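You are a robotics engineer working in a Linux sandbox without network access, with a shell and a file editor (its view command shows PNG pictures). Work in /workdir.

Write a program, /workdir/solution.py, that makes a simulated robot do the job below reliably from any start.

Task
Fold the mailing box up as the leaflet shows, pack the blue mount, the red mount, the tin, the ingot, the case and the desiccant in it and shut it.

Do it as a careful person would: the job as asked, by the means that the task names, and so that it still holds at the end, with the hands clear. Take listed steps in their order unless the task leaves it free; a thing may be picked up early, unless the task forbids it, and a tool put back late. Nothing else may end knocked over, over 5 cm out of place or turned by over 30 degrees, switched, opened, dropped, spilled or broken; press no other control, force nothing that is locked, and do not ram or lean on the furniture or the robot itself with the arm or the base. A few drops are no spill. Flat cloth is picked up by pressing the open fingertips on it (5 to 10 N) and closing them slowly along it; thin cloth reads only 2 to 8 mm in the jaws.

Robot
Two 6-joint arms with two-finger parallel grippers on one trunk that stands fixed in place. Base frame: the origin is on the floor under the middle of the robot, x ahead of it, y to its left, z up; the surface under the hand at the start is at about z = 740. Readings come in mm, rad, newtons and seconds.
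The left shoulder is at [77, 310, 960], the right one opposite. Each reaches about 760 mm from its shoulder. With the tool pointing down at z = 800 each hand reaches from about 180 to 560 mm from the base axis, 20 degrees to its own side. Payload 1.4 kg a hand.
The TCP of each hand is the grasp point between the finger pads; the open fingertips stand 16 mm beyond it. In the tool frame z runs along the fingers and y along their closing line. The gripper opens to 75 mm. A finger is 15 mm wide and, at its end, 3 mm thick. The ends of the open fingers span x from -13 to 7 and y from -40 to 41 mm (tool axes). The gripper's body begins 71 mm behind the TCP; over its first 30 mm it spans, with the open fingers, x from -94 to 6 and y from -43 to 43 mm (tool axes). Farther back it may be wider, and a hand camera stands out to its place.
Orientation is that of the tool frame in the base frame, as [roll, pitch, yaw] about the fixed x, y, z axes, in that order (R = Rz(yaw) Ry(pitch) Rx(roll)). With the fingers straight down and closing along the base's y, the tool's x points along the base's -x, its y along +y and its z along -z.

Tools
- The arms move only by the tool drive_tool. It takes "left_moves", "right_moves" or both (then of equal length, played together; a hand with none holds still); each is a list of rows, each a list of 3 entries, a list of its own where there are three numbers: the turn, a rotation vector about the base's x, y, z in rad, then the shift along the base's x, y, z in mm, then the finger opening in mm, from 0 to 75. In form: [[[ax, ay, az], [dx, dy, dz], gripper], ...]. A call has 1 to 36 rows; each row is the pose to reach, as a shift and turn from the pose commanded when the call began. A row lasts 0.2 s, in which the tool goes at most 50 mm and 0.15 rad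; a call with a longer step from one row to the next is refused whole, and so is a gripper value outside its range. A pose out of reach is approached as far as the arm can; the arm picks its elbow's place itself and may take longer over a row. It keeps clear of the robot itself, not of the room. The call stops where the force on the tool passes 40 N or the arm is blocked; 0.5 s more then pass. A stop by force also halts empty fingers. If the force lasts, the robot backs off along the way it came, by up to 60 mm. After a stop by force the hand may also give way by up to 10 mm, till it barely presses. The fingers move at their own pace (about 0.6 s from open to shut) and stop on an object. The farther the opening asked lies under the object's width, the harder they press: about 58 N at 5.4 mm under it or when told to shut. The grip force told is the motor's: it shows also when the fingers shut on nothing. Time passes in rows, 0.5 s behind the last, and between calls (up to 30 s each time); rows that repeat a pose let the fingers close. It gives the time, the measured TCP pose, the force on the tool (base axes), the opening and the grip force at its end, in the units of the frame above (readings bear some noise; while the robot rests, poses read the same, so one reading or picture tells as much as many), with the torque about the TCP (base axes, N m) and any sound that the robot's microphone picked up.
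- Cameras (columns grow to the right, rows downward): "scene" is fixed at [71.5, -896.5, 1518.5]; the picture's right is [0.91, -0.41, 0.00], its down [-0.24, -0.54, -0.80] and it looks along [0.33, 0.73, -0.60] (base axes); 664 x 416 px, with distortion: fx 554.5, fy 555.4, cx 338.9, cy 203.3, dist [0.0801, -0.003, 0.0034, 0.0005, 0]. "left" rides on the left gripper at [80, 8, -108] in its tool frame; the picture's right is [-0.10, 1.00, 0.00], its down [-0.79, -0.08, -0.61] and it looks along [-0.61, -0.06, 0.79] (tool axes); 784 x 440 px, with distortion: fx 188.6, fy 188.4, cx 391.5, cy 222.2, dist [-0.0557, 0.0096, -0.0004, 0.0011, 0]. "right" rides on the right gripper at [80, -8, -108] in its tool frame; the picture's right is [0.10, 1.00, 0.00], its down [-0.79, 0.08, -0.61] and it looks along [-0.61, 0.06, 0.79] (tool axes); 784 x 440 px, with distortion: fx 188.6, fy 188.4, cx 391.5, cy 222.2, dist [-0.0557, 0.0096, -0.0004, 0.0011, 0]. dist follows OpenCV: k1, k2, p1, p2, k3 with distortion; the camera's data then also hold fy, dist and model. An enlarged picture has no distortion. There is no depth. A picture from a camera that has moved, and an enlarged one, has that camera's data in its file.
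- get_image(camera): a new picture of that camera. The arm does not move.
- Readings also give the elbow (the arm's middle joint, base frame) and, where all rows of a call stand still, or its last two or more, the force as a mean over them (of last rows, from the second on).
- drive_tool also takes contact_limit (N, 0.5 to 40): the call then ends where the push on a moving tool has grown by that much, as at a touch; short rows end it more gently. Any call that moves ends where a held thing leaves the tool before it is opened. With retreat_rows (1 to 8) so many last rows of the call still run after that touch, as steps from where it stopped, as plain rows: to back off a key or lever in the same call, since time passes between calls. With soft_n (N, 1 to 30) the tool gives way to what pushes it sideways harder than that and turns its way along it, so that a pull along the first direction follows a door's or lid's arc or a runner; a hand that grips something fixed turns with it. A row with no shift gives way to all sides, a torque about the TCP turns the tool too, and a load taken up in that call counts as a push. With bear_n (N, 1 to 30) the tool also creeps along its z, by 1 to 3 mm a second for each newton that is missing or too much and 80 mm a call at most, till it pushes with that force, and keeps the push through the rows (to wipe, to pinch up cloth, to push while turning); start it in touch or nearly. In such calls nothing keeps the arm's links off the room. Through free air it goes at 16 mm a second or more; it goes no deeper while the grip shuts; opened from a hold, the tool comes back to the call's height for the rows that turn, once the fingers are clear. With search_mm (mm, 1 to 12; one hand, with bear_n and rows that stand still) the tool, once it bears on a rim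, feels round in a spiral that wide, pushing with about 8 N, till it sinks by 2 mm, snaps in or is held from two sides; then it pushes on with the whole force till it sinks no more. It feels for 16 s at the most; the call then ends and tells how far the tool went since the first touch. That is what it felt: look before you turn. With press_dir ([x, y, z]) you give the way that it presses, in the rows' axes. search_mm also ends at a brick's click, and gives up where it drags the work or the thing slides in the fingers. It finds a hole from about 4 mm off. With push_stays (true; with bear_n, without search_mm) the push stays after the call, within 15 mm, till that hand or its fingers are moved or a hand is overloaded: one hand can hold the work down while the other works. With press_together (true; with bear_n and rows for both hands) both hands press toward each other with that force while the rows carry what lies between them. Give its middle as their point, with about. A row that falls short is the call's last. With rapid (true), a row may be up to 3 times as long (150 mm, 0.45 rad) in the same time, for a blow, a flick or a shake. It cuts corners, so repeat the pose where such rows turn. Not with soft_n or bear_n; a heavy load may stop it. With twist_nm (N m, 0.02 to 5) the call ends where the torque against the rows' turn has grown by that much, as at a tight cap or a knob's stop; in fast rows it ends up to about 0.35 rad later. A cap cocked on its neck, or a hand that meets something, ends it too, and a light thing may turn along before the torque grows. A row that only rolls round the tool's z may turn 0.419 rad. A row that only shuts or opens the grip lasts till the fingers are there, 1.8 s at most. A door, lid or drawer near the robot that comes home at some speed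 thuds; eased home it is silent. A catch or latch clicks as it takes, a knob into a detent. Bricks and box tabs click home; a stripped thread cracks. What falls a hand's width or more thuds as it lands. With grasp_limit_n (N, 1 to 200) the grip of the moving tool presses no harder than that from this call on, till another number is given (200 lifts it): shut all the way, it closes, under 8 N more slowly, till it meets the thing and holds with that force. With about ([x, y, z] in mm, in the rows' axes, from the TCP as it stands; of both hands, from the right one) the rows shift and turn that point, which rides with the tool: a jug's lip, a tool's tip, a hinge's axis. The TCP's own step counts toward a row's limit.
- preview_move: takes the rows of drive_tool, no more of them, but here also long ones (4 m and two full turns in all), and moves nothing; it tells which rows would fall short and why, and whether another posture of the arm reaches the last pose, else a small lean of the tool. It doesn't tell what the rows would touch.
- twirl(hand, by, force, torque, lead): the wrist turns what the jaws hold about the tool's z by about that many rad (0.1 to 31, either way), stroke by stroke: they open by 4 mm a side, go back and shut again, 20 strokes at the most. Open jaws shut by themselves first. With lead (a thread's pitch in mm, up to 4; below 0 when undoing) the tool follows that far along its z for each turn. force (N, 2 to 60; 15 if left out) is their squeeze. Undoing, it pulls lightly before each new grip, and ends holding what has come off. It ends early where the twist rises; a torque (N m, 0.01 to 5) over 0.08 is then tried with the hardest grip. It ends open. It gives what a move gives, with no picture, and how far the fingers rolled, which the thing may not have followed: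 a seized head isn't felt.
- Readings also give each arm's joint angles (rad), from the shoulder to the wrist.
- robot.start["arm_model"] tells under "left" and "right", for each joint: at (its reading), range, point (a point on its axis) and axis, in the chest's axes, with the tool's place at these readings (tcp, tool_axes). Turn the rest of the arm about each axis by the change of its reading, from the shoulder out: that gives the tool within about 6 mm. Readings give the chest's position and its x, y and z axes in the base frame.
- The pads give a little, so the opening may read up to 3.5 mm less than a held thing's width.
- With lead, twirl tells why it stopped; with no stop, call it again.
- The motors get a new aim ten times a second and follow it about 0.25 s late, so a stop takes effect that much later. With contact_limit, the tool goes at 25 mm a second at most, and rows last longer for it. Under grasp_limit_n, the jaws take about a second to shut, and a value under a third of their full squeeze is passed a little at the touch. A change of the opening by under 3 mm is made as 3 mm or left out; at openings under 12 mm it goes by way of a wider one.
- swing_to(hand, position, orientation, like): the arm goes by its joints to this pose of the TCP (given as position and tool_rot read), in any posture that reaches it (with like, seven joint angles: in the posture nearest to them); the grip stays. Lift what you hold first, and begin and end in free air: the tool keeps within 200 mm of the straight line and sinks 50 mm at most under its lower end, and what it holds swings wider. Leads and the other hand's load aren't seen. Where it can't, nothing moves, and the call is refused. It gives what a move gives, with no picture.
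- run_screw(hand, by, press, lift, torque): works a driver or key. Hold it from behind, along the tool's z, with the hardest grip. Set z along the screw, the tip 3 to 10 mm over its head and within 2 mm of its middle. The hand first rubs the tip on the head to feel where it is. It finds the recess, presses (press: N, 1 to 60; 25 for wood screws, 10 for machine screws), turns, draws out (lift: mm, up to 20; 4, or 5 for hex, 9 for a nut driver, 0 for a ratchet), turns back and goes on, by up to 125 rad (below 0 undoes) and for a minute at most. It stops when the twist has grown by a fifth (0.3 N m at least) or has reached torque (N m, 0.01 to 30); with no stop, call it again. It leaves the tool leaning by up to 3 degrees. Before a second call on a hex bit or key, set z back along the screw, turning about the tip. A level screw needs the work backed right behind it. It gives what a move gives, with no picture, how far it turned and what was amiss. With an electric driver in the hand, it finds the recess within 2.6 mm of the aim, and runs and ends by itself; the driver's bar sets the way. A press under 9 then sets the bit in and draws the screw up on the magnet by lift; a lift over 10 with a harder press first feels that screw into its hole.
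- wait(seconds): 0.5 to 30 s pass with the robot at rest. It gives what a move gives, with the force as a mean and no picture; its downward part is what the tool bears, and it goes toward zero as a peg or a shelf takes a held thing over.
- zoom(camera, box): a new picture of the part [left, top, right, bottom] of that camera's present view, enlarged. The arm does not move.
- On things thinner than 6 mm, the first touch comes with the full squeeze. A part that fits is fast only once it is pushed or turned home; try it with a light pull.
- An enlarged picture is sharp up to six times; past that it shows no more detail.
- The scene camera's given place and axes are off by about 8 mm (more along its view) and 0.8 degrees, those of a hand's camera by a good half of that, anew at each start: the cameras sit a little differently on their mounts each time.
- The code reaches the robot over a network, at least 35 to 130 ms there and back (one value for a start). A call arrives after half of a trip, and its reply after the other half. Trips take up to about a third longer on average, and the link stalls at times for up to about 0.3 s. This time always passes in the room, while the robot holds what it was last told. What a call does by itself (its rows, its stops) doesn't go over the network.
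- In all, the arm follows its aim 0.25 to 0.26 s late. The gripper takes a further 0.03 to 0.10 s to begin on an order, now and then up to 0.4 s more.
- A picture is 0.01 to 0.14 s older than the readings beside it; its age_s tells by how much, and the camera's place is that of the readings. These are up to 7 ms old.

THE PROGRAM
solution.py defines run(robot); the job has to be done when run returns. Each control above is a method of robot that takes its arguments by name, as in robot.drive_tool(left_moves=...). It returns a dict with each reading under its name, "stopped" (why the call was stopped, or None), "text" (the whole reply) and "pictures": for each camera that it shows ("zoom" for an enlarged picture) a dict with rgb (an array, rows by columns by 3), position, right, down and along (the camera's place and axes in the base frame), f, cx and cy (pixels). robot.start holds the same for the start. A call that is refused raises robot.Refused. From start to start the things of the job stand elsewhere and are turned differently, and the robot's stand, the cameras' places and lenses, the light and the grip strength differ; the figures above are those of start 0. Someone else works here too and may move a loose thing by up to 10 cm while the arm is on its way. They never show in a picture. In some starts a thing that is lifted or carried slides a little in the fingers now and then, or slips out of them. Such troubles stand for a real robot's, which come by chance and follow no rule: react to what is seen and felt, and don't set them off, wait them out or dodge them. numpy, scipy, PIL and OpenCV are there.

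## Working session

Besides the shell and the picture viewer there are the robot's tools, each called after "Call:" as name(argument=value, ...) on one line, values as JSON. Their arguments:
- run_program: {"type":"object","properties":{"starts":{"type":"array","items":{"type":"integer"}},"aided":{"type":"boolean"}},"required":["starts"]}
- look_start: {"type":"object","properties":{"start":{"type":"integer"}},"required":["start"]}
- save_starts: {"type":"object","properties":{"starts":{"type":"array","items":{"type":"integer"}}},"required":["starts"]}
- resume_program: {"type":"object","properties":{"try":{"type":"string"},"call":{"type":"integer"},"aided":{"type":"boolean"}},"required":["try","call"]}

Start 0 reads:
t: 0.0
left_position: [350.7, 491.6, 951.1]
left_tool_rot: [3.116, 0.003, -3.138]
left_contact_force: [-0.3, -0.8, 0.3]
left_torque: [0.05, 0.0, -0.02]
left_opening: 75.0
left_grip_force: 0.0
left_joint angles: [-0.511, 0.429, 0.0, 1.417, 1.279, 1.592, -0.51]
left_elbow: [173.3, 362.8, 1200.0]
right_position: [337.2, -204.2, 976.9]
right_tool_rot: [3.137, -0.004, 3.14]
right_contact_force: [-1.5, -0.1, -0.2]
right_torque: [-0.01, -0.01, 0.01]
right_opening: 75.0
right_grip_force: 0.1
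right_joint angles: [0.286, 0.243, 0.0, 1.566, 1.335, 1.564, 0.288]
right_elbow: [140.1, -276.0, 1216.1]
chest position: [-0.0, 0.1, 960.1]
chest axes: [[1.0, -0.0002, 0.0], [0.0002, 1.0, 0.0], [0.0, 0.0, 1.0]]
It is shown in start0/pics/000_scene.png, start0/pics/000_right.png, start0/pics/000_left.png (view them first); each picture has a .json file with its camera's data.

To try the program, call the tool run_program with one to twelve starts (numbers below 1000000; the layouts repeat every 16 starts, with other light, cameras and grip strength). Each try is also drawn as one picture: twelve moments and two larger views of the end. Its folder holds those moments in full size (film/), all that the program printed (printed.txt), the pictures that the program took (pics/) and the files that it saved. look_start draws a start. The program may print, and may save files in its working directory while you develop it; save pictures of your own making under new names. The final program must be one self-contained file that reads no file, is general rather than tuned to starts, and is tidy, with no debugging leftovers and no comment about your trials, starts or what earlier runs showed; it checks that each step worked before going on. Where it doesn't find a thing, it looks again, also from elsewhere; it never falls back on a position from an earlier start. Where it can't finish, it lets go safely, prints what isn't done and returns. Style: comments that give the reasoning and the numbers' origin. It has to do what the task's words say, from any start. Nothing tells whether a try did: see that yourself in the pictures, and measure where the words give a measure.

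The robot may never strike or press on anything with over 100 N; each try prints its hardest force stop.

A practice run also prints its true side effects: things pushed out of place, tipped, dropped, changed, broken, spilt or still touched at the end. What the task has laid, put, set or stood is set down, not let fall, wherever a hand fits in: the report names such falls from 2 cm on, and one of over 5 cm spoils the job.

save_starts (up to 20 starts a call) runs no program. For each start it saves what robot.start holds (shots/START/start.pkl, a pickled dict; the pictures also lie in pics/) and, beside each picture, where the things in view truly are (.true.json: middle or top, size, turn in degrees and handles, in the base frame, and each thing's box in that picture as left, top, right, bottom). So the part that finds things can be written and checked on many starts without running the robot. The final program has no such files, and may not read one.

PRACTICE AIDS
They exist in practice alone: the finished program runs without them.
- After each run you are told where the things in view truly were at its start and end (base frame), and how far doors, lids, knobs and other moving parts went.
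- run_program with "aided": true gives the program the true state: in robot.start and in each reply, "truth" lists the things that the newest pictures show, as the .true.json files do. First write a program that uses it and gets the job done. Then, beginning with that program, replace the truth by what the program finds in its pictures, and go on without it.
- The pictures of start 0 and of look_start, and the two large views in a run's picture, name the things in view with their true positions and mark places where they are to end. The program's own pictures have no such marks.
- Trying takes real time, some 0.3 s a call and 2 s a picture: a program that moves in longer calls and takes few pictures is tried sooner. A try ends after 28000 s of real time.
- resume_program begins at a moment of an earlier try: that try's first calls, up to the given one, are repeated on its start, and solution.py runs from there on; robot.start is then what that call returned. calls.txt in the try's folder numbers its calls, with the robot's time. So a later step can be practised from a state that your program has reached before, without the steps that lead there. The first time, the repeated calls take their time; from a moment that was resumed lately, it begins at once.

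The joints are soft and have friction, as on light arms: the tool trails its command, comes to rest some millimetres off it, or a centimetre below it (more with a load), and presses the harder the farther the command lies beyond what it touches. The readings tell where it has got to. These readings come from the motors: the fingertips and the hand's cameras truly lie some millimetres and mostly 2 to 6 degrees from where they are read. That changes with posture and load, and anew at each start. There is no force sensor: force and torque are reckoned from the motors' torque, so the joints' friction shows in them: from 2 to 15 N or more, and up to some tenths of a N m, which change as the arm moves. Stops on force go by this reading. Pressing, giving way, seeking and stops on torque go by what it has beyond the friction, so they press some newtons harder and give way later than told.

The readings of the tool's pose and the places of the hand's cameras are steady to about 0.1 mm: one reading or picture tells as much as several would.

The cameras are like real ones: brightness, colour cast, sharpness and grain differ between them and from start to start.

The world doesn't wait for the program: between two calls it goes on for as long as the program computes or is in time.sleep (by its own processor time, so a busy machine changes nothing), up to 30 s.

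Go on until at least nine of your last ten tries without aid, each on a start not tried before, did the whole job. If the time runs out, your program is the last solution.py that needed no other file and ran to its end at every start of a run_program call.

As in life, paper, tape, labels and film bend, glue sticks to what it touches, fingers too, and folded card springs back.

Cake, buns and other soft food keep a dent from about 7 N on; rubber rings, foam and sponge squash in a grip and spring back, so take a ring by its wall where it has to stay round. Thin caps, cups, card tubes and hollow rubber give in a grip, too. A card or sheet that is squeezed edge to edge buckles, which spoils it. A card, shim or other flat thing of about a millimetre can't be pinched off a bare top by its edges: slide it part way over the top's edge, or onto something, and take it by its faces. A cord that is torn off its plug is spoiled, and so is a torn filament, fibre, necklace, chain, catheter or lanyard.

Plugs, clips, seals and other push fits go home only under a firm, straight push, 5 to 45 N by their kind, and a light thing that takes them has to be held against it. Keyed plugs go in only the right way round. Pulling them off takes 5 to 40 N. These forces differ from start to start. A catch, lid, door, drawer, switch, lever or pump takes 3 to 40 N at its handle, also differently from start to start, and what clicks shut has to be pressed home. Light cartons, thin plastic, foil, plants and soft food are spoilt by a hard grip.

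```bash
cd /workdir; ls -laR . | head -50; cat start0/pics/*.json; nproc; free -g; python3 -c "import cv2, scipy, numpy; print(cv2.__version__, scipy.__version__, numpy.__version__)"; python3 --version
```

```text
.:
total 16
drwxr-xr-x  4 agent agent 4096 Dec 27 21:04 .
drwxr-xr-x 22 root  root  4096 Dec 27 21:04 ..
drwxr-xr-x  2 agent agent 4096 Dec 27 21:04 pics
drwxr-xr-x  3 agent agent 4096 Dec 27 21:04 start0

./pics:
total 8
drwxr-xr-x 2 agent agent 4096 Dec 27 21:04 .
drwxr-xr-x 4 agent agent 4096 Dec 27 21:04 ..

./start0:
total 12
drwxr-xr-x 3 agent agent 4096 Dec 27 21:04 .
drwxr-xr-x 4 agent agent 4096 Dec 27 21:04 ..
drwxr-xr-x 2 agent agent 4096 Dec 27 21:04 pics

./start0/pics:
total 1396
drwxr-xr-x 2 agent agent   4096 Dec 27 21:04 .
drwxr-xr-x 3 agent agent   4096 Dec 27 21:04 ..
-rw-r--r-- 1 agent agent    275 Jan  1  1970 000_left.json
-rw-r--r-- 1 agent agent 511133 Jan  1  1970 000_left.png
-rw-r--r-- 1 agent agent    275 Jan  1  1970 000_right.json
-rw-r--r-- 1 agent agent 472351 Jan  1  1970 000_right.png
-rw-r--r-- 1 agent agent    271 Jan  1  1970 000_scene.json
-rw-r--r-- 1 agent agent 419723 Jan  1  1970 000_scene.png
{"position": [270.1, 497.0, 1058.4], "right": [0.0954, 0.9951, 0.0256], "down": [0.7853, -0.091, 0.6124], "along": [0.6117, -0.0383, -0.7902], "f": 188.6, "cx": 391.5, "cy": 222.2, "fy": 188.4, "dist": [-0.0557, 0.0096, -0.0004, 0.0011, 0], "model": "radial", "age_s": 0.024}{"position": [257.0, -213.8, 1085.0], "right": [-0.0951, 0.9954, 0.0065], "down": [0.7897, 0.0715, 0.6092], "along": [0.606, 0.0631, -0.7929], "f": 188.6, "cx": 391.5, "cy": 222.2, "fy": 188.4, "dist": [-0.0557, 0.0096, -0.0004, 0.0011, 0], "model": "radial", "age_s": 0.032}{"position": [71.5, -896.5, 1518.5], "right": [0.9121, -0.4099, 0.0], "down": [-0.2443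, -0.5436, -0.803], "along": [0.3291, 0.7324, -0.596], "f": 554.5, "cx": 338.9, "cy": 203.3, "fy": 555.4, "dist": [0.0801, -0.003, 0.0034, 0.0005, 0], "model": "radial", "age_s": 0.059}2
               total        used        free      shared  buff/cache   available
Mem:               3           0           3           0           0           3
Swap:              0           0           0
4.12.0 1.16.1 2.3.5
Python 3.13.15
```

View /workdir/start0/pics/000_scene.png

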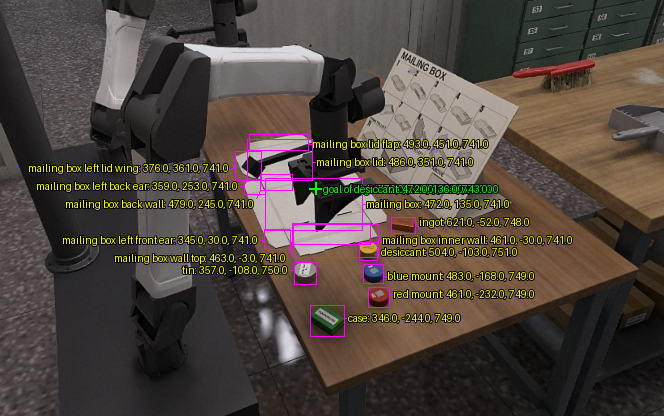

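View /workdir/start0/pics/000_right.png

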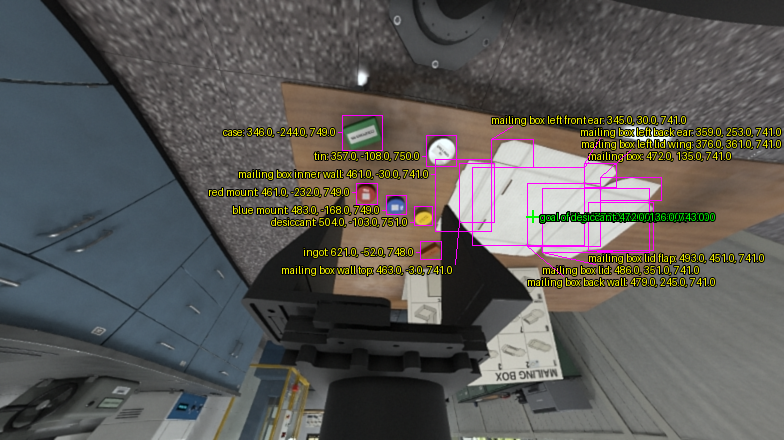

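View /workdir/start0/pics/000_left.png

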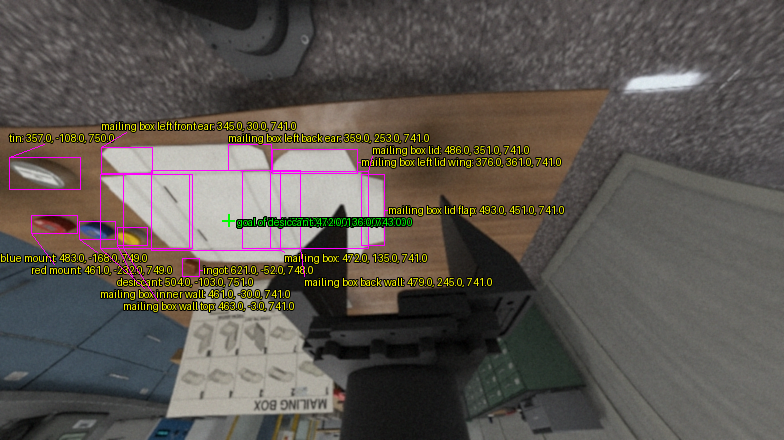

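Call:
save_starts(starts=[0,1,2,3,4,5,6,7,8,9,10,11,12,13,14,15])

```text
shots/0: start.pkl, pics/000_scene.true.json, pics/000_right.true.json, pics/000_left.true.json
shots/1: start.pkl, pics/000_scene.true.json, pics/000_right.true.json, pics/000_left.true.json
shots/2: start.pkl, pics/000_scene.true.json, pics/000_right.true.json, pics/000_left.true.json
shots/3: start.pkl, pics/000_scene.true.json, pics/000_right.true.json, pics/000_left.true.json
shots/4: start.pkl, pics/000_scene.true.json, pics/000_right.true.json, pics/000_left.true.json
shots/5: start.pkl, pics/000_scene.true.json, pics/000_right.true.json, pics/000_left.true.json
shots/6: start.pkl, pics/000_scene.true.json, pics/000_right.true.json, pics/000_left.true.json
shots/7: start.pkl, pics/000_scene.true.json, pics/000_right.true.json, pics/000_left.true.json
shots/8: start.pkl, pics/000_scene.true.json, pics/000_right.true.json, pics/000_left.true.json
shots/9: start.pkl, pics/000_scene.true.json, pics/000_right.true.json, pics/000_left.true.json
shots/10: start.pkl, pics/000_scene.true.json, pics/000_right.true.json, pics/000_left.true.json
shots/11: start.pkl, pics/000_scene.true.json, pics/000_right.true.json, pics/000_left.true.json
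shots/12: start.pkl, pics/000_scene.true.json, pics/000_right.true.json, pics/000_left.true.json
shots/13: start.pkl, pics/000_scene.true.json, pics/000_right.true.json, pics/000_left.true.json
shots/14: start.pkl, pics/000_scene.true.json, pics/000_right.true.json, pics/000_left.true.json
shots/15: start.pkl, pics/000_scene.true.json, pics/000_right.true.json, pics/000_left.true.json
```

```bash
cd /workdir; ls -R shots/0; cat shots/0/pics/000_scene.true.json; echo; python3 -c "
import pickle
s=pickle.load(open('shots/0/start.pkl','rb'))
for k,v in s.items():
    if k=='pictures':
        for c,p in v.items(): print(c,{a:(b if a!='rgb' else b.shape) for a,b in p.items()})
    else: print(k,':',v)
"
```

```text
shots/0:
pics
start.pkl

shots/0/pics:
000_left.json
000_left.png
000_left.true.json
000_right.json
000_right.png
000_right.true.json
000_scene.json
000_scene.png
000_scene.true.json
{"time_s": 0.0, "things": [{"name": "mailing box", "centre": [472.0, 135.0, 741.0], "size": [193.0, 173.0, 3.0], "yaw": -4.0, "tilt": 0, "foot_top_z": [740.0, 743.0], "box": [265, 178, 362, 230]}, {"name": "blue mount", "centre": [483.0, -168.0, 749.0], "size": [40.0, 40.0, 18.0], "yaw": -172.0, "tilt": 0, "foot_top_z": [740.0, 758.0], "box": [363, 264, 383, 283]}, {"name": "mailing box inside", "top": [472.0, 136.0, 743.0], "size": [166.0, 136.0], "yaw": -4.0}, {"name": "red mount", "centre": [461.0, -232.0, 749.0], "size": [40.0, 40.0, 18.0], "yaw": -87.0, "tilt": 0, "foot_top_z": [740.0, 758.0], "box": [368, 287, 389, 307]}, {"name": "tin", "centre": [357.0, -108.0, 750.0], "size": [48.0, 48.0, 20.0], "yaw": 60.0, "tilt": 0, "foot_top_z": [740.0, 760.0], "box": [294, 262, 316, 284]}, {"name": "ingot", "centre": [621.0, -52.0, 748.0], "size": [50.0, 28.0, 17.0], "yaw": 140.0, "tilt":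 0, "foot_top_z": [740.0, 757.0], "box": [391, 217, 415, 233]}, {"name": "case", "centre": [346.0, -244.0, 749.0], "size": [56.0, 36.0, 19.0], "yaw": -65.0, "tilt": 0, "foot_top_z": [740.0, 759.0], "box": [310, 305, 344, 336]}, {"name": "desiccant", "centre": [504.0, -103.0, 751.0], "size": [38.0, 38.0, 22.0], "yaw": 147.0, "tilt": 0, "foot_top_z": [740.0, 762.0], "box": [359, 242, 377, 260]}, {"name": "mailing box left lid wing", "centre": [376.0, 361.0, 741.0], "handles": [[363.0, 373.0, 741.0]], "moves": "turns", "axis": [0.06, 1.0, 0.0], "pivot": [394.0, 357.0, 741.0], "now": 0.0, "shut_open": [90.0, 0.0], "box": [235, 151, 261, 180]}, {"name": "mailing box lid flap", "centre": [493.0, 451.0, 741.0], "handles": [[494.0, 464.0, 741.0]], "moves": "turns", "axis": [1.0, -0.06, 0.0], "pivot": [491.0, 432.0, 741.0], "now": 0.0, "shut_open": [90.0, 0.0], "box": [249, 134, 308, 150]}, {"name": "mailing box lid", "centre": [486.0, 351.0, 741.0], "moves": "turns", "axis": [1.0, -0.06, 0.0], "pivot": [481.0, 269.0, 741.0], "now": 0.0, "shut_open": [90.0, 0.0], "box": [247, 139, 312, 180]}, {"name": "mailing box left back ear", "centre": [359.0, 253.0, 741.0], "handles": [[370.0, 272.0, 741.0]], "moves": "turns", "axis": [1.0, -0.06, 0.0], "pivot": [357.0, 226.0, 741.0], "now": 0.0, "shut_open": [90.0, 0.0], "box": [244, 180, 265, 194]}, {"name": "mailing box inner wall", "centre": [461.0, -30.0, 741.0], "handles": [[460.0, -46.0, 741.0]], "moves": "turns", "axis": [-1.0, 0.06, 0.0], "pivot": [463.0, -6.0, 741.0], "now": 0.0, "shut_open": [90.0, 0.0], "box": [293, 224, 378, 257]}, {"name": "mailing box left front ear", "centre": [345.0, 30.0, 741.0], "handles": [[353.0, 7.0, 741.0]], "moves": "turns", "axis": [-1.0, 0.06, 0.0], "pivot": [346.0, 60.0, 741.0], "now": -0.0, "shut_open":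 [90.0, 0.0], "box": [264, 229, 290, 249]}, {"name": "mailing box wall top", "centre": [463.0, -3.0, 741.0], "moves": "turns", "axis": [-1.0, 0.06, 0.0], "pivot": [463.0, 0.0, 741.0], "now": -0.0, "shut_open": [90.0, 0.0], "box": [292, 223, 370, 244]}, {"name": "mailing box back wall", "centre": [479.0, 245.0, 741.0], "moves": "turns", "axis": [1.0, -0.06, 0.0], "pivot": [478.0, 221.0, 741.0], "now": -0.0, "shut_open": [90.0, 0.0], "box": [260, 174, 292, 190]}]}
stopped : None
text : t: 0.0
left_position: [350.7, 491.6, 951.1]
left_tool_rot: [3.116, 0.003, -3.138]
left_contact_force: [-0.3, -0.8, 0.3]
left_torque: [0.05, 0.0, -0.02]
left_opening: 75.0
left_grip_force: 0.0
left_joint angles: [-0.511, 0.429, 0.0, 1.417, 1.279, 1.592, -0.51]
left_elbow: [173.3, 362.8, 1200.0]
right_position: [337.2, -204.2, 976.9]
right_tool_rot: [3.137, -0.004, 3.14]
right_contact_force: [-1.5, -0.1, -0.2]
right_torque: [-0.01, -0.01, 0.01]
right_opening: 75.0
right_grip_force: 0.1
right_joint angles: [0.286, 0.243, 0.0, 1.566, 1.335, 1.564, 0.288]
right_elbow: [140.1, -276.0, 1216.1]
chest position: [-0.0, 0.1, 960.1]
chest axes: [[1.0, -0.0002, 0.0], [0.0002, 1.0, 0.0], [0.0, 0.0, 1.0]]
t : 0.0
left_position : [350.7, 491.6, 951.1]
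left_tool_rot : [3.116, 0.003, -3.138]
left_contact_force : [-0.3, -0.8, 0.3]
left_torque : [0.05, 0.0, -0.02]
left_opening : 75.0
left_grip_force : 0.0
left_joint angles : [-0.511, 0.429, 0.0, 1.417, 1.279, 1.592, -0.51]
left_elbow : [173.3, 362.8, 1200.0]
right_position : [337.2, -204.2, 976.9]
right_tool_rot : [3.137, -0.004, 3.14]
right_contact_force : [-1.5, -0.1, -0.2]
right_torque : [-0.01, -0.01, 0.01]
right_opening : 75.0
right_grip_force : 0.1
right_joint angles : [0.286, 0.243, 0.0, 1.566, 1.335, 1.564, 0.288]
right_elbow : [140.1, -276.0, 1216.1]
chest position : [-0.0, 0.1, 960.1]
chest axes : [[1.0, -0.0002, 0.0], [0.0002, 1.0, 0.0], [0.0, 0.0, 1.0]]
scene {'position': array([  71.5, -896.5, 1518.5]), 'right': array([ 0.9121, -0.4099,  0.    ]), 'down': array([-0.2443, -0.5436, -0.803 ]), 'along': array([ 0.3291,  0.7324, -0.596 ]), 'f': 554.5, 'cx': 338.9, 'cy': 203.3, 'fy': 555.4, 'dist': array([ 0.0801, -0.003 ,  0.0034,  0.0005,  0.    ]), 'model': 'radial', 'age_s': 0.059, 'rgb': (416, 664, 3)}
right {'position': array([ 257. , -213.8, 1085. ]), 'right': array([-0.0951,  0.9954,  0.0065]), 'down': array([0.7897, 0.0715, 0.6092]), 'along': array([ 0.606 ,  0.0631, -0.7929]), 'f': 188.6, 'cx': 391.5, 'cy': 222.2, 'fy': 188.4, 'dist': array([-0.0557,  0.0096, -0.0004,  0.0011,  0.    ]), 'model': 'radial', 'age_s': 0.032, 'rgb': (440, 784, 3)}
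left {'position': array([ 270.1,  497. , 1058.4]), 'right': array([0.0954, 0.9951, 0.0256]), 'down': array([ 0.7853, -0.091 ,  0.6124]), 'along': array([ 0.6117, -0.0383, -0.7902]), 'f': 188.6, 'cx': 391.5, 'cy': 222.2, 'fy': 188.4, 'dist': array([-0.0557,  0.0096, -0.0004,  0.0011,  0.    ]), 'model': 'radial', 'age_s': 0.024, 'rgb': (440, 784, 3)}
arm_model : {'left': {'at': [-0.51173, 0.42883, 0.0, 1.41738, 1.28002, 1.59139, -0.50876], 'range': [[-2.58309, 3.01942], [-1.53589, 2.05949], [0.0, 0.0], [0.03491, 3.05433], [-1.53589, 1.53589], [0.03491, 3.10669], [-2.05949, 2.05949]], 'point': [[60.0, 300.0, -40.9], [77.4, 309.8, 0.0], [77.4, 309.8, 0.0], [173.1, 363.5, 240.1], [392.9, 487.0, 231.2], [428.3, 506.9, 157.9], [394.0, 488.5, 122.0]], 'axis': [[0.0, 0.0, -1.0], [-0.4898, 0.8719, 0.0], [0.0, 0.0, 0.0], [-0.4898, 0.8719, 0.0], [-0.4898, 0.8719, 0.0], [0.8718, 0.4897, 0.0155], [-0.0035, -0.0255, 0.9997]], 'slides': [False, False, False, False, False, False, False], 'tcp': [350.5, 491.7, -9.1], 'tool_axes': [[-1.0, -0.0031, -0.0036], [-0.0032, 0.9997, 0.0255], [0.0035, 0.0255, -0.9997]]}, 'right': {'at': [0.28641, 0.24173, 0.0, 1.56643, 1.33553, 1.56382, 0.28746], 'range': [[-2.58309, 3.01942], [-1.53589, 2.05949], [0.0, 0.0], [0.03491, 3.05433], [-1.53589, 1.53589], [0.03491, 3.10669], [-2.05949, 2.05949]], 'point': [[60.0, -300.0, -40.9], [79.2, -294.3, 0.0], [79.2, -294.3, 0.0], [139.8, -276.5, 256.3], [381.8, -205.2, 257.0], [419.5, -194.1, 182.9], [381.5, -205.1, 147.7]], 'axis': [[0.0, 0.0, 1.0], [-0.2825, 0.9593, 0.0], [0.0, 0.0, 0.0], [-0.2825, 0.9593, 0.0], [-0.2825, 0.9593, 0.0], [-0.9593, -0.2825, 0.0022], [-0.0041, 0.0061, -1.0]], 'slides': [False, False, False, False, False, False, False], 'tcp': [337.0, -204.2, 16.9], 'tool_axes': [[-1.0, 0.0011, 0.0041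], [0.0011, 1.0, 0.0061], [-0.0041, 0.0061, -1.0]]}}
```

View /workdir/shots/0/pics/000_scene.png

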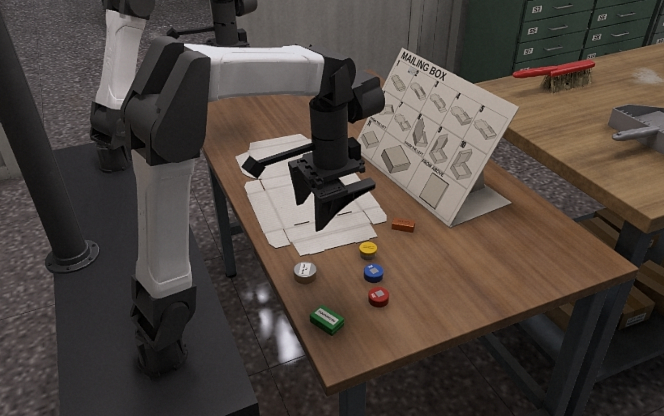

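```bash
cd /workdir; mkdir -p tmp; python3 -c "
import cv2,numpy as np,json,pickle
for k in range(2):
    ims=[cv2.imread(f'shots/{i}/pics/000_scene.png') for i in range(8*k,8*k+8)]
    print([i.shape for i in ims])
    ims=[cv2.resize(i,(664,416)) for i in ims]
    cv2.imwrite(f'tmp/m{k}.png',np.vstack([np.hstack(ims[i:i+2]) for i in range(0,8,2)]))
for i in range(16):
    th={}
    for c in ['scene','left','right']:
        for t in json.load(open(f'shots/{i}/pics/000_{c}.true.json'))['things']: th[t['name']]=t
    s=pickle.load(open(f'shots/{i}/start.pkl','rb'))
    print(i,s['left_position'],s['right_position'],s['chest position'],s['pictures']['scene']['position'],s['pictures']['scene']['f'],s['pictures']['left']['f'])
    for n,t in th.items():
        if 'size' in t: print('    ',n,t.get('centre',t.get('top')),t['size'],t['yaw'])
    print('    ',[n[12:] for n,t in th.items() if 'size' not in t])
"
```

```text
[(416, 664, 3), (416, 664, 3), (416, 664, 3), (416, 664, 3), (416, 664, 3), (416, 664, 3), (416, 664, 3), (416, 664, 3)]
[(416, 664, 3), (416, 664, 3), (416, 664, 3), (416, 664, 3), (416, 664, 3), (416, 664, 3), (416, 664, 3), (416, 664, 3)]
0 [350.7, 491.6, 951.1] [337.2, -204.2, 976.9] [-0.0, 0.1, 960.1] [  71.5 -896.5 1518.5] 554.5 188.6
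     mailing box [472.0, 135.0, 741.0] [193.0, 173.0, 3.0] -4.0
     blue mount [483.0, -168.0, 749.0] [40.0, 40.0, 18.0] -172.0
     mailing box inside [472.0, 136.0, 743.0] [166.0, 136.0] -4.0
     red mount [461.0, -232.0, 749.0] [40.0, 40.0, 18.0] -87.0
     tin [357.0, -108.0, 750.0] [48.0, 48.0, 20.0] 60.0
     ingot [621.0, -52.0, 748.0] [50.0, 28.0, 17.0] 140.0
     case [346.0, -244.0, 749.0] [56.0, 36.0, 19.0] -65.0
     desiccant [504.0, -103.0, 751.0] [38.0, 38.0, 22.0] 147.0
     ['left lid wing', 'lid flap', 'lid', 'left back ear', 'inner wall', 'left front ear', 'wall top', 'back wall']
1 [270.4, 44.8, 952.9] [297.3, -260.2, 996.3] [0.0, -0.1, 960.0] [ 118.7 -177.4 1765.6] 356.6 188.6
     mailing box [362.0, 145.0, 741.0] [193.0, 173.0, 3.0] 48.0
     blue mount [217.0, -164.0, 749.0] [40.0, 40.0, 18.0] -102.0
     mailing box inside [361.0, 147.0, 743.0] [166.0, 136.0] 48.0
     red mount [294.0, -301.0, 749.0] [40.0, 40.0, 18.0] 141.0
     tin [303.0, -103.0, 750.0] [48.0, 48.0, 20.0] -49.0
     ingot [486.0, -218.0, 748.0] [50.0, 28.0, 17.0] 88.0
     case [384.0, -219.0, 749.0] [56.0, 36.0, 19.0] -167.0
     desiccant [413.0, -160.0, 751.0] [38.0, 38.0, 22.0] -86.0
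     ['left side', 'left back ear', 'left front ear', 'back wall', 'front wall', 'wall top', 'inner wall', 'left lid wing']
2 [270.8, 41.0, 951.7] [287.6, -170.5, 999.9] [0.0, 0.0, 960.0] [ 125.   709.7 1443.7] 411.6 188.6
     mailing box [363.0, 121.0, 741.0] [193.0, 173.0, 3.0] -15.0
     blue mount [325.0, -118.0, 749.0] [40.0, 40.0, 18.0] 123.0
     mailing box inside [364.0, 123.0, 743.0] [166.0, 136.0] -15.0
     red mount [447.0, -154.0, 749.0] [40.0, 40.0, 18.0] -4.0
     tin [226.0, -216.0, 750.0] [48.0, 48.0, 20.0] -33.0
     ingot [425.0, -288.0, 748.0] [50.0, 28.0, 17.0] 118.0
     case [521.0, -114.0, 749.0] [56.0, 36.0, 19.0] 45.0
     desiccant [522.0, -42.0, 751.0] [38.0, 38.0, 22.0] 105.0
     ['left front ear', 'front wall', 'wall top', 'inner wall', 'left side', 'right front ear', 'right side', 'left back ear']
3 [263.9, 68.3, 986.1] [297.2, -558.7, 951.3] [0.1, 0.1, 959.8] [ 198.4 -633.3 1705.6] 554.5 188.6
     mailing box [440.0, 158.0, 741.0] [193.0, 173.0, 3.0] 25.0
     blue mount [504.0, -249.0, 749.0] [40.0, 40.0, 18.0] -175.0
     mailing box inside [439.0, 159.0, 743.0] [166.0, 136.0] 25.0
     red mount [374.0, -230.0, 749.0] [40.0, 40.0, 18.0] 161.0
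     tin [355.0, -140.0, 750.0] [48.0, 48.0, 20.0] -3.0
     ingot [619.0, -74.0, 748.0] [50.0, 28.0, 17.0] -90.0
     case [486.0, -177.0, 749.0] [56.0, 36.0, 19.0] 17.0
     desiccant [719.0, -162.0, 751.0] [38.0, 38.0, 22.0] 105.0
     ['left side', 'left front ear', 'left back ear', 'front wall', 'back wall', 'wall top', 'left lid wing', 'inner wall']
4 [322.3, 92.0, 951.4] [318.5, -233.5, 1025.9] [0.1, 0.0, 960.1] [ 108.6 1389.7 1916.3] 554.5 188.6
     mailing box [419.0, 184.0, 741.0] [193.0, 173.0, 3.0] -2.0
     blue mount [461.0, -146.0, 749.0] [40.0, 40.0, 18.0] 166.0
     mailing box inside [419.0, 186.0, 743.0] [166.0, 136.0] -2.0
     red mount [288.0, -197.0, 749.0] [40.0, 40.0, 18.0] -21.0
     tin [325.0, -74.0, 750.0] [48.0, 48.0, 20.0] -45.0
     ingot [354.0, -286.0, 748.0] [50.0, 28.0, 17.0] 109.0
     case [405.0, -58.0, 749.0] [56.0, 36.0, 19.0] 0.0
     desiccant [558.0, -107.0, 751.0] [38.0, 38.0, 22.0] -88.0
     ['left front ear', 'front wall', 'left side', 'wall top', 'inner wall', 'left back ear', 'right front ear', 'back wall']
5 [309.4, 128.1, 951.2] [256.9, -470.0, 976.0] [-0.2, 0.1, 959.8] [  12.4  854.  1446. ] 401.3 188.6
     mailing box [380.0, 240.0, 741.0] [193.0, 173.0, 3.0] 16.0
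     blue mount [249.0, -110.0, 749.0] [40.0, 40.0, 18.0] -25.0
     mailing box inside [380.0, 241.0, 743.0] [166.0, 136.0] 16.0
     red mount [432.0, -36.0, 749.0] [40.0, 40.0, 18.0] -152.0
     tin [564.0, -172.0, 750.0] [48.0, 48.0, 20.0] -179.0
     ingot [459.0, -114.0, 748.0] [50.0, 28.0, 17.0] -18.0
     case [341.0, -162.0, 749.0] [56.0, 36.0, 19.0] 111.0
     desiccant [568.0, 26.0, 751.0] [38.0, 38.0, 22.0] 45.0
     ['left front ear', 'left side', 'front wall', 'wall top', 'inner wall', 'left back ear', 'right front ear', 'back wall']
6 [333.9, 210.3, 951.6] [310.5, -112.7, 952.5] [-0.0, -0.0, 959.9] [  81.9  737.8 1631.9] 450.4 188.6
     mailing box [342.0, 243.0, 741.0] [193.0, 173.0, 3.0] -33.0
     blue mount [241.0, -19.0, 749.0] [40.0, 40.0, 18.0] -110.0
     mailing box inside [342.0, 244.0, 743.0] [166.0, 136.0] -33.0
     red mount [312.0, -42.0, 749.0] [40.0, 40.0, 18.0] 84.0
     tin [237.0, -99.0, 750.0] [48.0, 48.0, 20.0] 5.0
     ingot [394.0, 32.0, 748.0] [50.0, 28.0, 17.0] 66.0
     case [579.0, -141.0, 749.0] [56.0, 36.0, 19.0] 2.0
     desiccant [353.0, -104.0, 751.0] [38.0, 38.0, 22.0] 85.0
     ['front wall', 'wall top', 'right side', 'inner wall', 'left side', 'right front ear', 'back wall', 'left front ear']
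7 [270.8, 43.1, 951.7] [316.5, -284.7, 951.5] [-0.2, -0.1, 959.9] [  59.1  688.5 1394.5] 434.7 188.6
     mailing box [468.0, 92.0, 741.0] [193.0, 173.0, 3.0] -3.0
     blue mount [373.0, -186.0, 749.0] [40.0, 40.0, 18.0] -61.0
     mailing box inside [468.0, 94.0, 743.0] [166.0, 136.0] -3.0
     red mount [502.0, -272.0, 749.0] [40.0, 40.0, 18.0] -158.0
     tin [481.0, -377.0, 750.0] [48.0, 48.0, 20.0] 49.0
     ingot [696.0, -197.0, 748.0] [50.0, 28.0, 17.0] -62.0
     case [607.0, -236.0, 749.0] [56.0, 36.0, 19.0] 175.0
     desiccant [401.0, -302.0, 751.0] [38.0, 38.0, 22.0] 25.0
     ['left front ear', 'left side', 'left back ear', 'front wall', 'wall top', 'inner wall', 'back wall', 'left lid wing']
8 [321.8, 100.5, 952.5] [281.9, -178.8, 1016.5] [-0.1, 0.0, 960.1] [ 141.8  928.1 1376.2] 395.6 188.6
     mailing box [442.0, 260.0, 741.0] [193.0, 173.0, 3.0] 6.0
     blue mount [461.0, -214.0, 749.0] [40.0, 40.0, 18.0] -122.0
     mailing box inside [442.0, 261.0, 743.0] [166.0, 136.0] 6.0
     red mount [297.0, -22.0, 749.0] [40.0, 40.0, 18.0] 44.0
     tin [362.0, -301.0, 750.0] [48.0, 48.0, 20.0] 99.0
     ingot [477.0, 10.0, 748.0] [50.0, 28.0, 17.0] -9.0
     case [476.0, -122.0, 749.0] [56.0, 36.0, 19.0] 105.0
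     desiccant [613.0, -97.0, 751.0] [38.0, 38.0, 22.0] -170.0
     ['left front ear', 'wall top', 'front wall', 'inner wall', 'left side', 'left back ear', 'right front ear', 'back wall']
9 [267.7, -51.1, 975.5] [302.0, -357.1, 997.9] [0.1, -0.1, 960.0] [ -18.8  210.  2119. ] 554.5 188.6
     mailing box [374.0, 107.0, 741.0] [193.0, 173.0, 3.0] 7.0
     blue mount [214.0, -107.0, 749.0] [40.0, 40.0, 18.0] -132.0
     mailing box inside [374.0, 108.0, 743.0] [166.0, 136.0] 7.0
     red mount [280.0, -233.0, 749.0] [40.0, 40.0, 18.0] -51.0
     tin [244.0, -393.0, 750.0] [48.0, 48.0, 20.0] -86.0
     ingot [357.0, -252.0, 748.0] [50.0, 28.0, 17.0] -137.0
     case [380.0, -375.0, 749.0] [56.0, 36.0, 19.0] 18.0
     desiccant [428.0, -287.0, 751.0] [38.0, 38.0, 22.0] 56.0
     ['left front ear', 'inner wall', 'wall top', 'front wall', 'left side', 'right front ear', 'left back ear', 'back wall']
10 [324.7, 76.7, 953.5] [329.3, -218.5, 992.5] [0.1, 0.1, 960.2] [ 145.7  818.3 1433.9] 381.7 188.6
     mailing box [409.0, 154.0, 741.0] [193.0, 173.0, 3.0] 24.0
     blue mount [444.0, -116.0, 749.0] [40.0, 40.0, 18.0] 18.0
     mailing box inside [409.0, 156.0, 743.0] [166.0, 136.0] 24.0
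     red mount [315.0, -355.0, 749.0] [40.0, 40.0, 18.0] -22.0
     tin [296.0, -197.0, 750.0] [48.0, 48.0, 20.0] 80.0
     ingot [332.0, -82.0, 748.0] [50.0, 28.0, 17.0] 98.0
     case [462.0, -216.0, 749.0] [56.0, 36.0, 19.0] 92.0
     desiccant [605.0, -147.0, 751.0] [38.0, 38.0, 22.0] -162.0
     ['left side', 'left front ear', 'front wall', 'left back ear', 'wall top', 'inner wall', 'back wall', 'right side']
11 [271.9, 31.2, 981.8] [321.0, -228.8, 1008.0] [0.1, -0.0, 960.0] [ 135.   545.8 1610.6] 358.6 188.6
     mailing box [486.0, 104.0, 741.0] [193.0, 173.0, 3.0] 12.0
     blue mount [295.0, -130.0, 749.0] [40.0, 40.0, 18.0] -10.0
     mailing box inside [486.0, 105.0, 743.0] [166.0, 136.0] 12.0
     red mount [545.0, -189.0, 749.0] [40.0, 40.0, 18.0] 103.0
     tin [363.0, -283.0, 750.0] [48.0, 48.0, 20.0] -66.0
     ingot [513.0, -272.0, 748.0] [50.0, 28.0, 17.0] -11.0
     case [608.0, -185.0, 749.0] [56.0, 36.0, 19.0] 81.0
     desiccant [448.0, -367.0, 751.0] [38.0, 38.0, 22.0] 138.0
     ['left side', 'left front ear', 'left back ear', 'front wall', 'wall top', 'inner wall', 'back wall', 'left lid wing']
12 [271.1, 48.6, 992.1] [361.8, -221.6, 951.2] [0.0, 0.0, 960.0] [ -16.  1078.6 1543.6] 554.5 188.6
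     mailing box [432.0, 135.0, 741.0] [193.0, 173.0, 3.0] 17.0
     blue mount [581.0, -169.0, 749.0] [40.0, 40.0, 18.0] 29.0
     mailing box inside [431.0, 137.0, 743.0] [166.0, 136.0] 17.0
     red mount [322.0, -202.0, 749.0] [40.0, 40.0, 18.0] 149.0
     tin [419.0, -319.0, 750.0] [48.0, 48.0, 20.0] -147.0
     ingot [485.0, -208.0, 748.0] [50.0, 28.0, 17.0] 170.0
     case [534.0, -319.0, 749.0] [56.0, 36.0, 19.0] 172.0
     desiccant [457.0, -111.0, 751.0] [38.0, 38.0, 22.0] -152.0
     ['left side', 'left front ear', 'left back ear', 'inner wall', 'front wall', 'wall top', 'back wall', 'left lid wing']
13 [314.8, 111.6, 952.2] [343.8, -193.6, 951.3] [-0.1, -0.3, 960.1] [ -37.7  659.9 1440.5] 385.6 188.6
     mailing box [478.0, 179.0, 741.0] [193.0, 173.0, 3.0] 16.0
     blue mount [655.0, -156.0, 749.0] [40.0, 40.0, 18.0] -60.0
     mailing box inside [477.0, 181.0, 743.0] [166.0, 136.0] 16.0
     red mount [410.0, -144.0, 749.0] [40.0, 40.0, 18.0] 35.0
     tin [513.0, -129.0, 750.0] [48.0, 48.0, 20.0] 108.0
     ingot [414.0, -56.0, 748.0] [50.0, 28.0, 17.0] 98.0
     case [416.0, -244.0, 749.0] [56.0, 36.0, 19.0] -131.0
     desiccant [560.0, -54.0, 751.0] [38.0, 38.0, 22.0] -179.0
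     ['left side', 'left front ear', 'left back ear', 'front wall', 'wall top', 'back wall', 'inner wall', 'left lid wing']
14 [261.1, 71.1, 996.6] [343.9, -253.1, 952.8] [-0.3, -0.1, 960.0] [ 169.3  883.4 1399.7] 420.7 188.6
     mailing box [496.0, 235.0, 741.0] [193.0, 173.0, 3.0] -31.0
     blue mount [510.0, -25.0, 749.0] [40.0, 40.0, 18.0] -134.0
     mailing box inside [496.0, 236.0, 743.0] [166.0, 136.0] -31.0
     red mount [560.0, -333.0, 749.0] [40.0, 40.0, 18.0] 117.0
     tin [453.0, -270.0, 750.0] [48.0, 48.0, 20.0] -53.0
     ingot [656.0, -184.0, 748.0] [50.0, 28.0, 17.0] 14.0
     case [621.0, -110.0, 749.0] [56.0, 36.0, 19.0] 127.0
     desiccant [366.0, -188.0, 751.0] [38.0, 38.0, 22.0] 14.0
     ['left front ear', 'inner wall', 'wall top', 'front wall', 'left side', 'right front ear', 'right side', 'left back ear']
15 [317.3, 102.5, 951.9] [374.2, -230.9, 951.0] [-0.2, 0.1, 960.1] [ 192.5  884.6 1408.5] 501.2 188.6
     mailing box [448.0, 135.0, 741.0] [193.0, 173.0, 3.0] -10.0
     blue mount [648.0, -8.0, 749.0] [40.0, 40.0, 18.0] -154.0
     mailing box inside [449.0, 137.0, 743.0] [166.0, 136.0] -10.0
     red mount [436.0, -128.0, 749.0] [40.0, 40.0, 18.0] 71.0
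     tin [666.0, -188.0, 750.0] [48.0, 48.0, 20.0] 111.0
     ingot [323.0, -84.0, 748.0] [50.0, 28.0, 17.0] 136.0
     case [514.0, -100.0, 749.0] [56.0, 36.0, 19.0] 23.0
     desiccant [395.0, -225.0, 751.0] [38.0, 38.0, 22.0] -125.0
     ['left side', 'left front ear', 'front wall', 'wall top', 'left back ear', 'inner wall', 'back wall', 'right side']
```

View /workdir/tmp/m0.png

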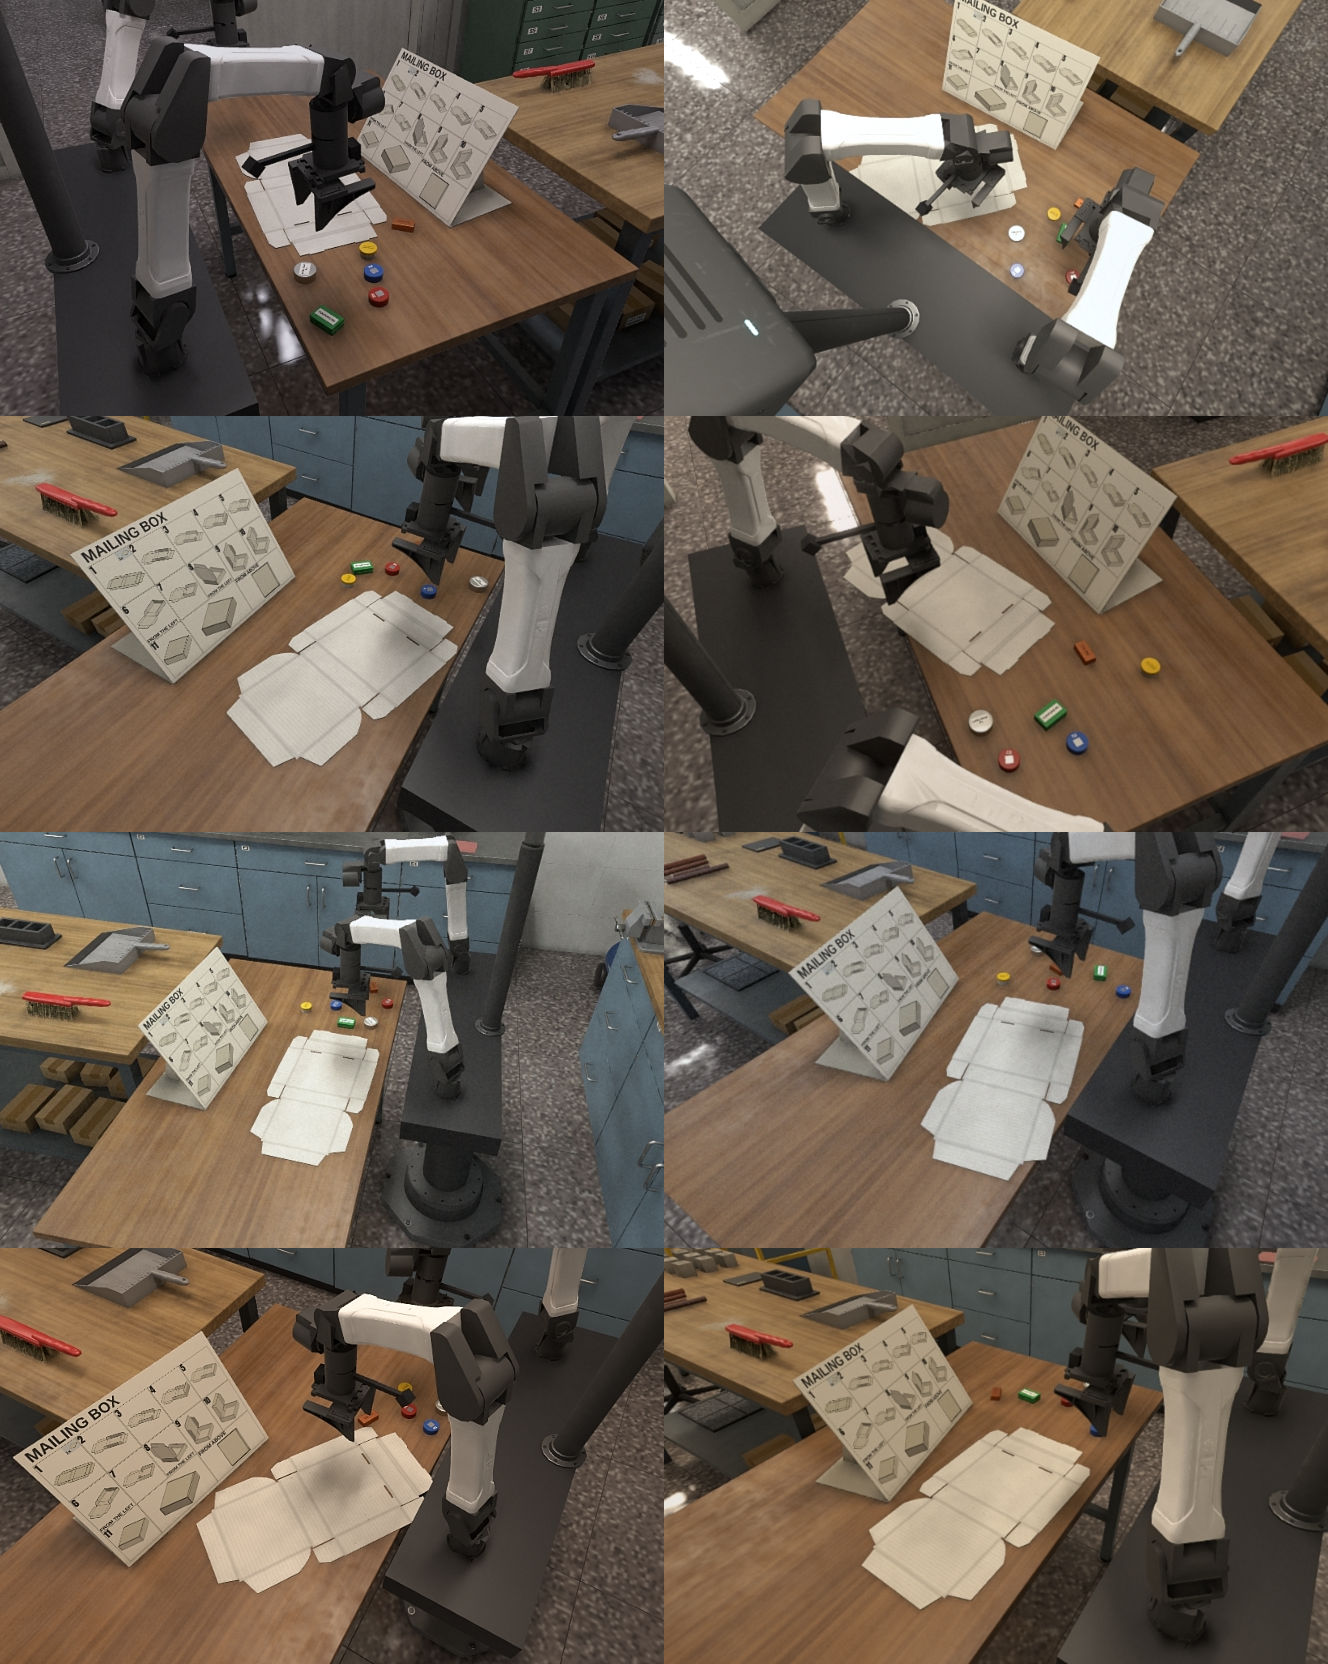

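View /workdir/tmp/m1.png

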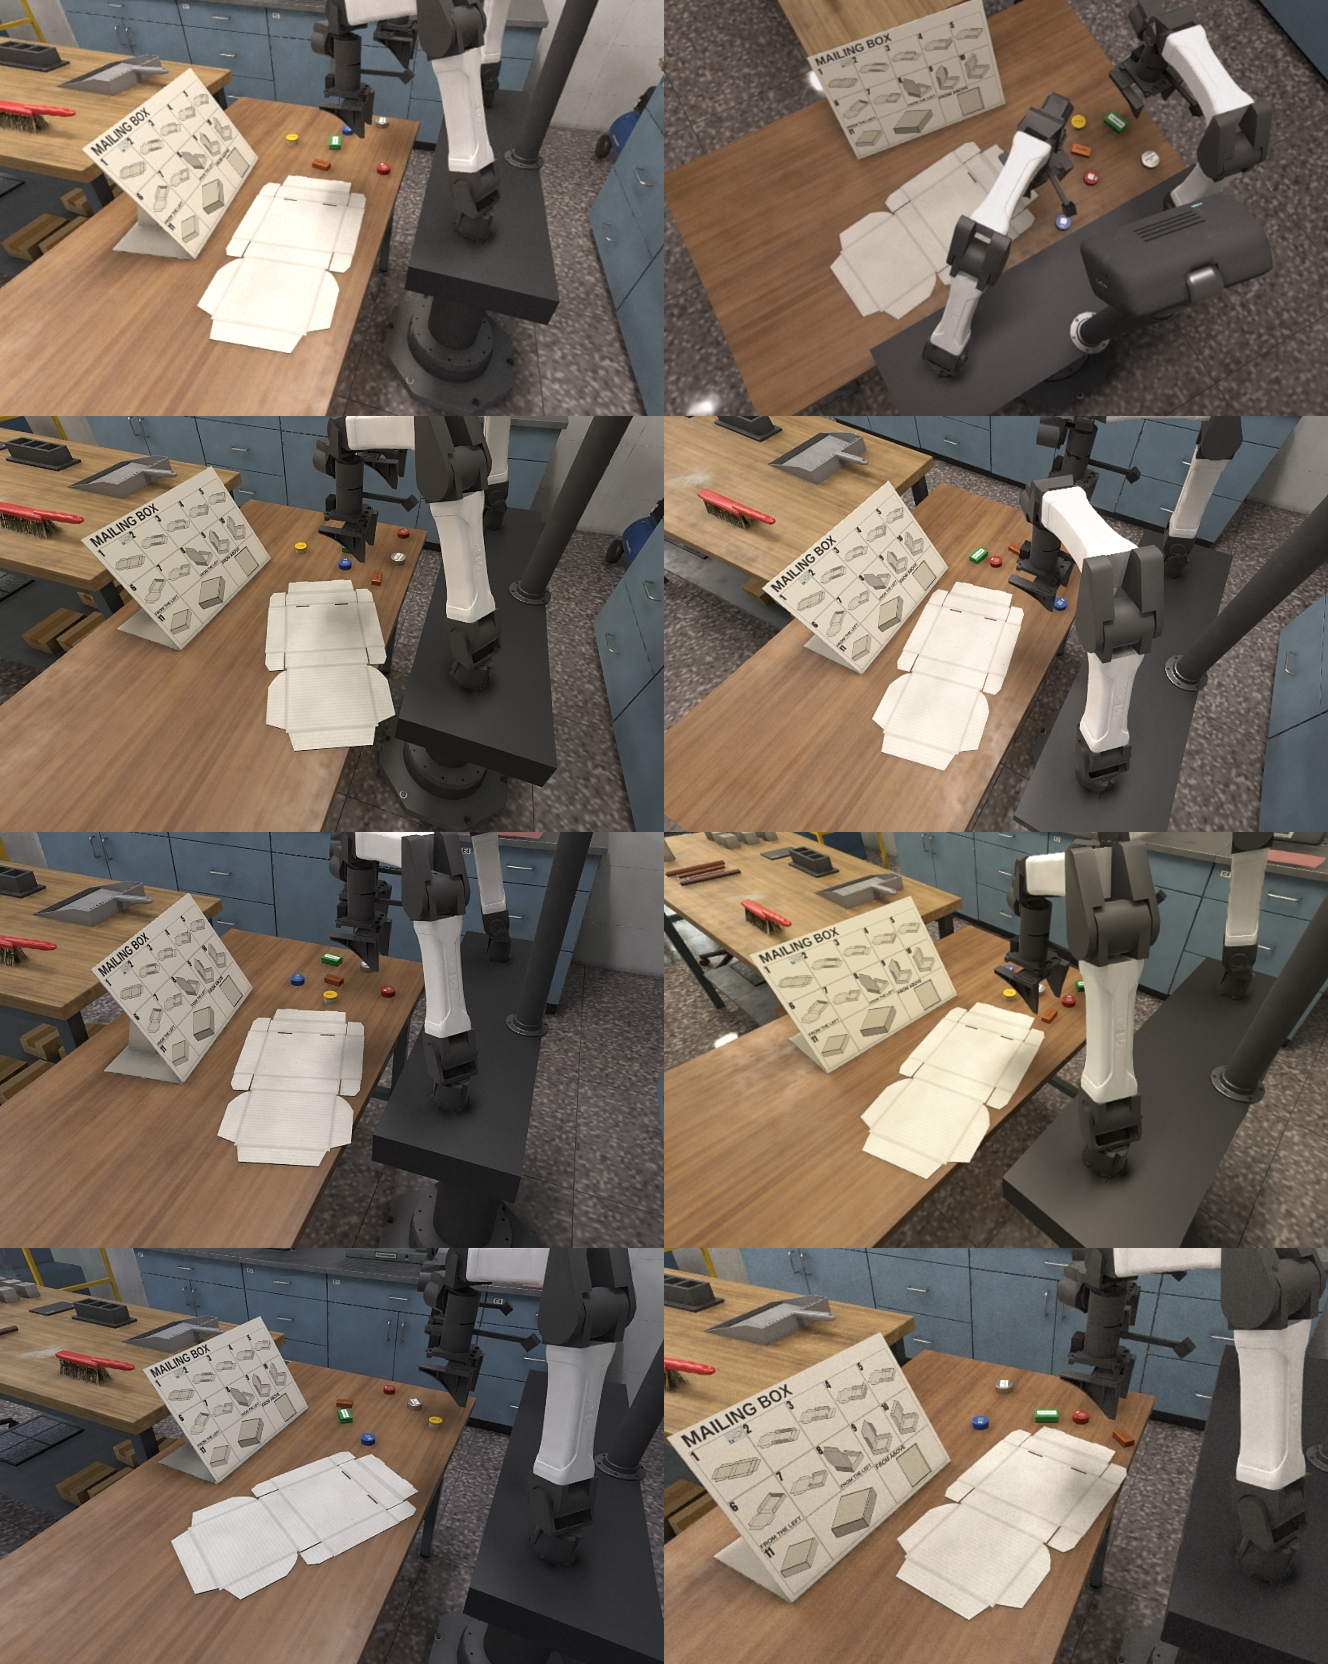

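```bash
cd /workdir; cat > solution.py <<'E'
import numpy as np
def run(robot):
    print(robot.start.get('truth'))
    print([m for m in dir(robot) if not m.startswith('_')])
    for box in ([0,75,260,360],[10,100,170,220],[120,80,270,220],[40,190,190,350],[130,160,280,300],[220,170,480,380],[300,170,460,280],[220,260,380,380]):
        r=robot.zoom(camera='scene',box=box)
        print(r['text'], r['pictures']['zoom']['rgb'].shape)
E
```

```text
(no output)
```

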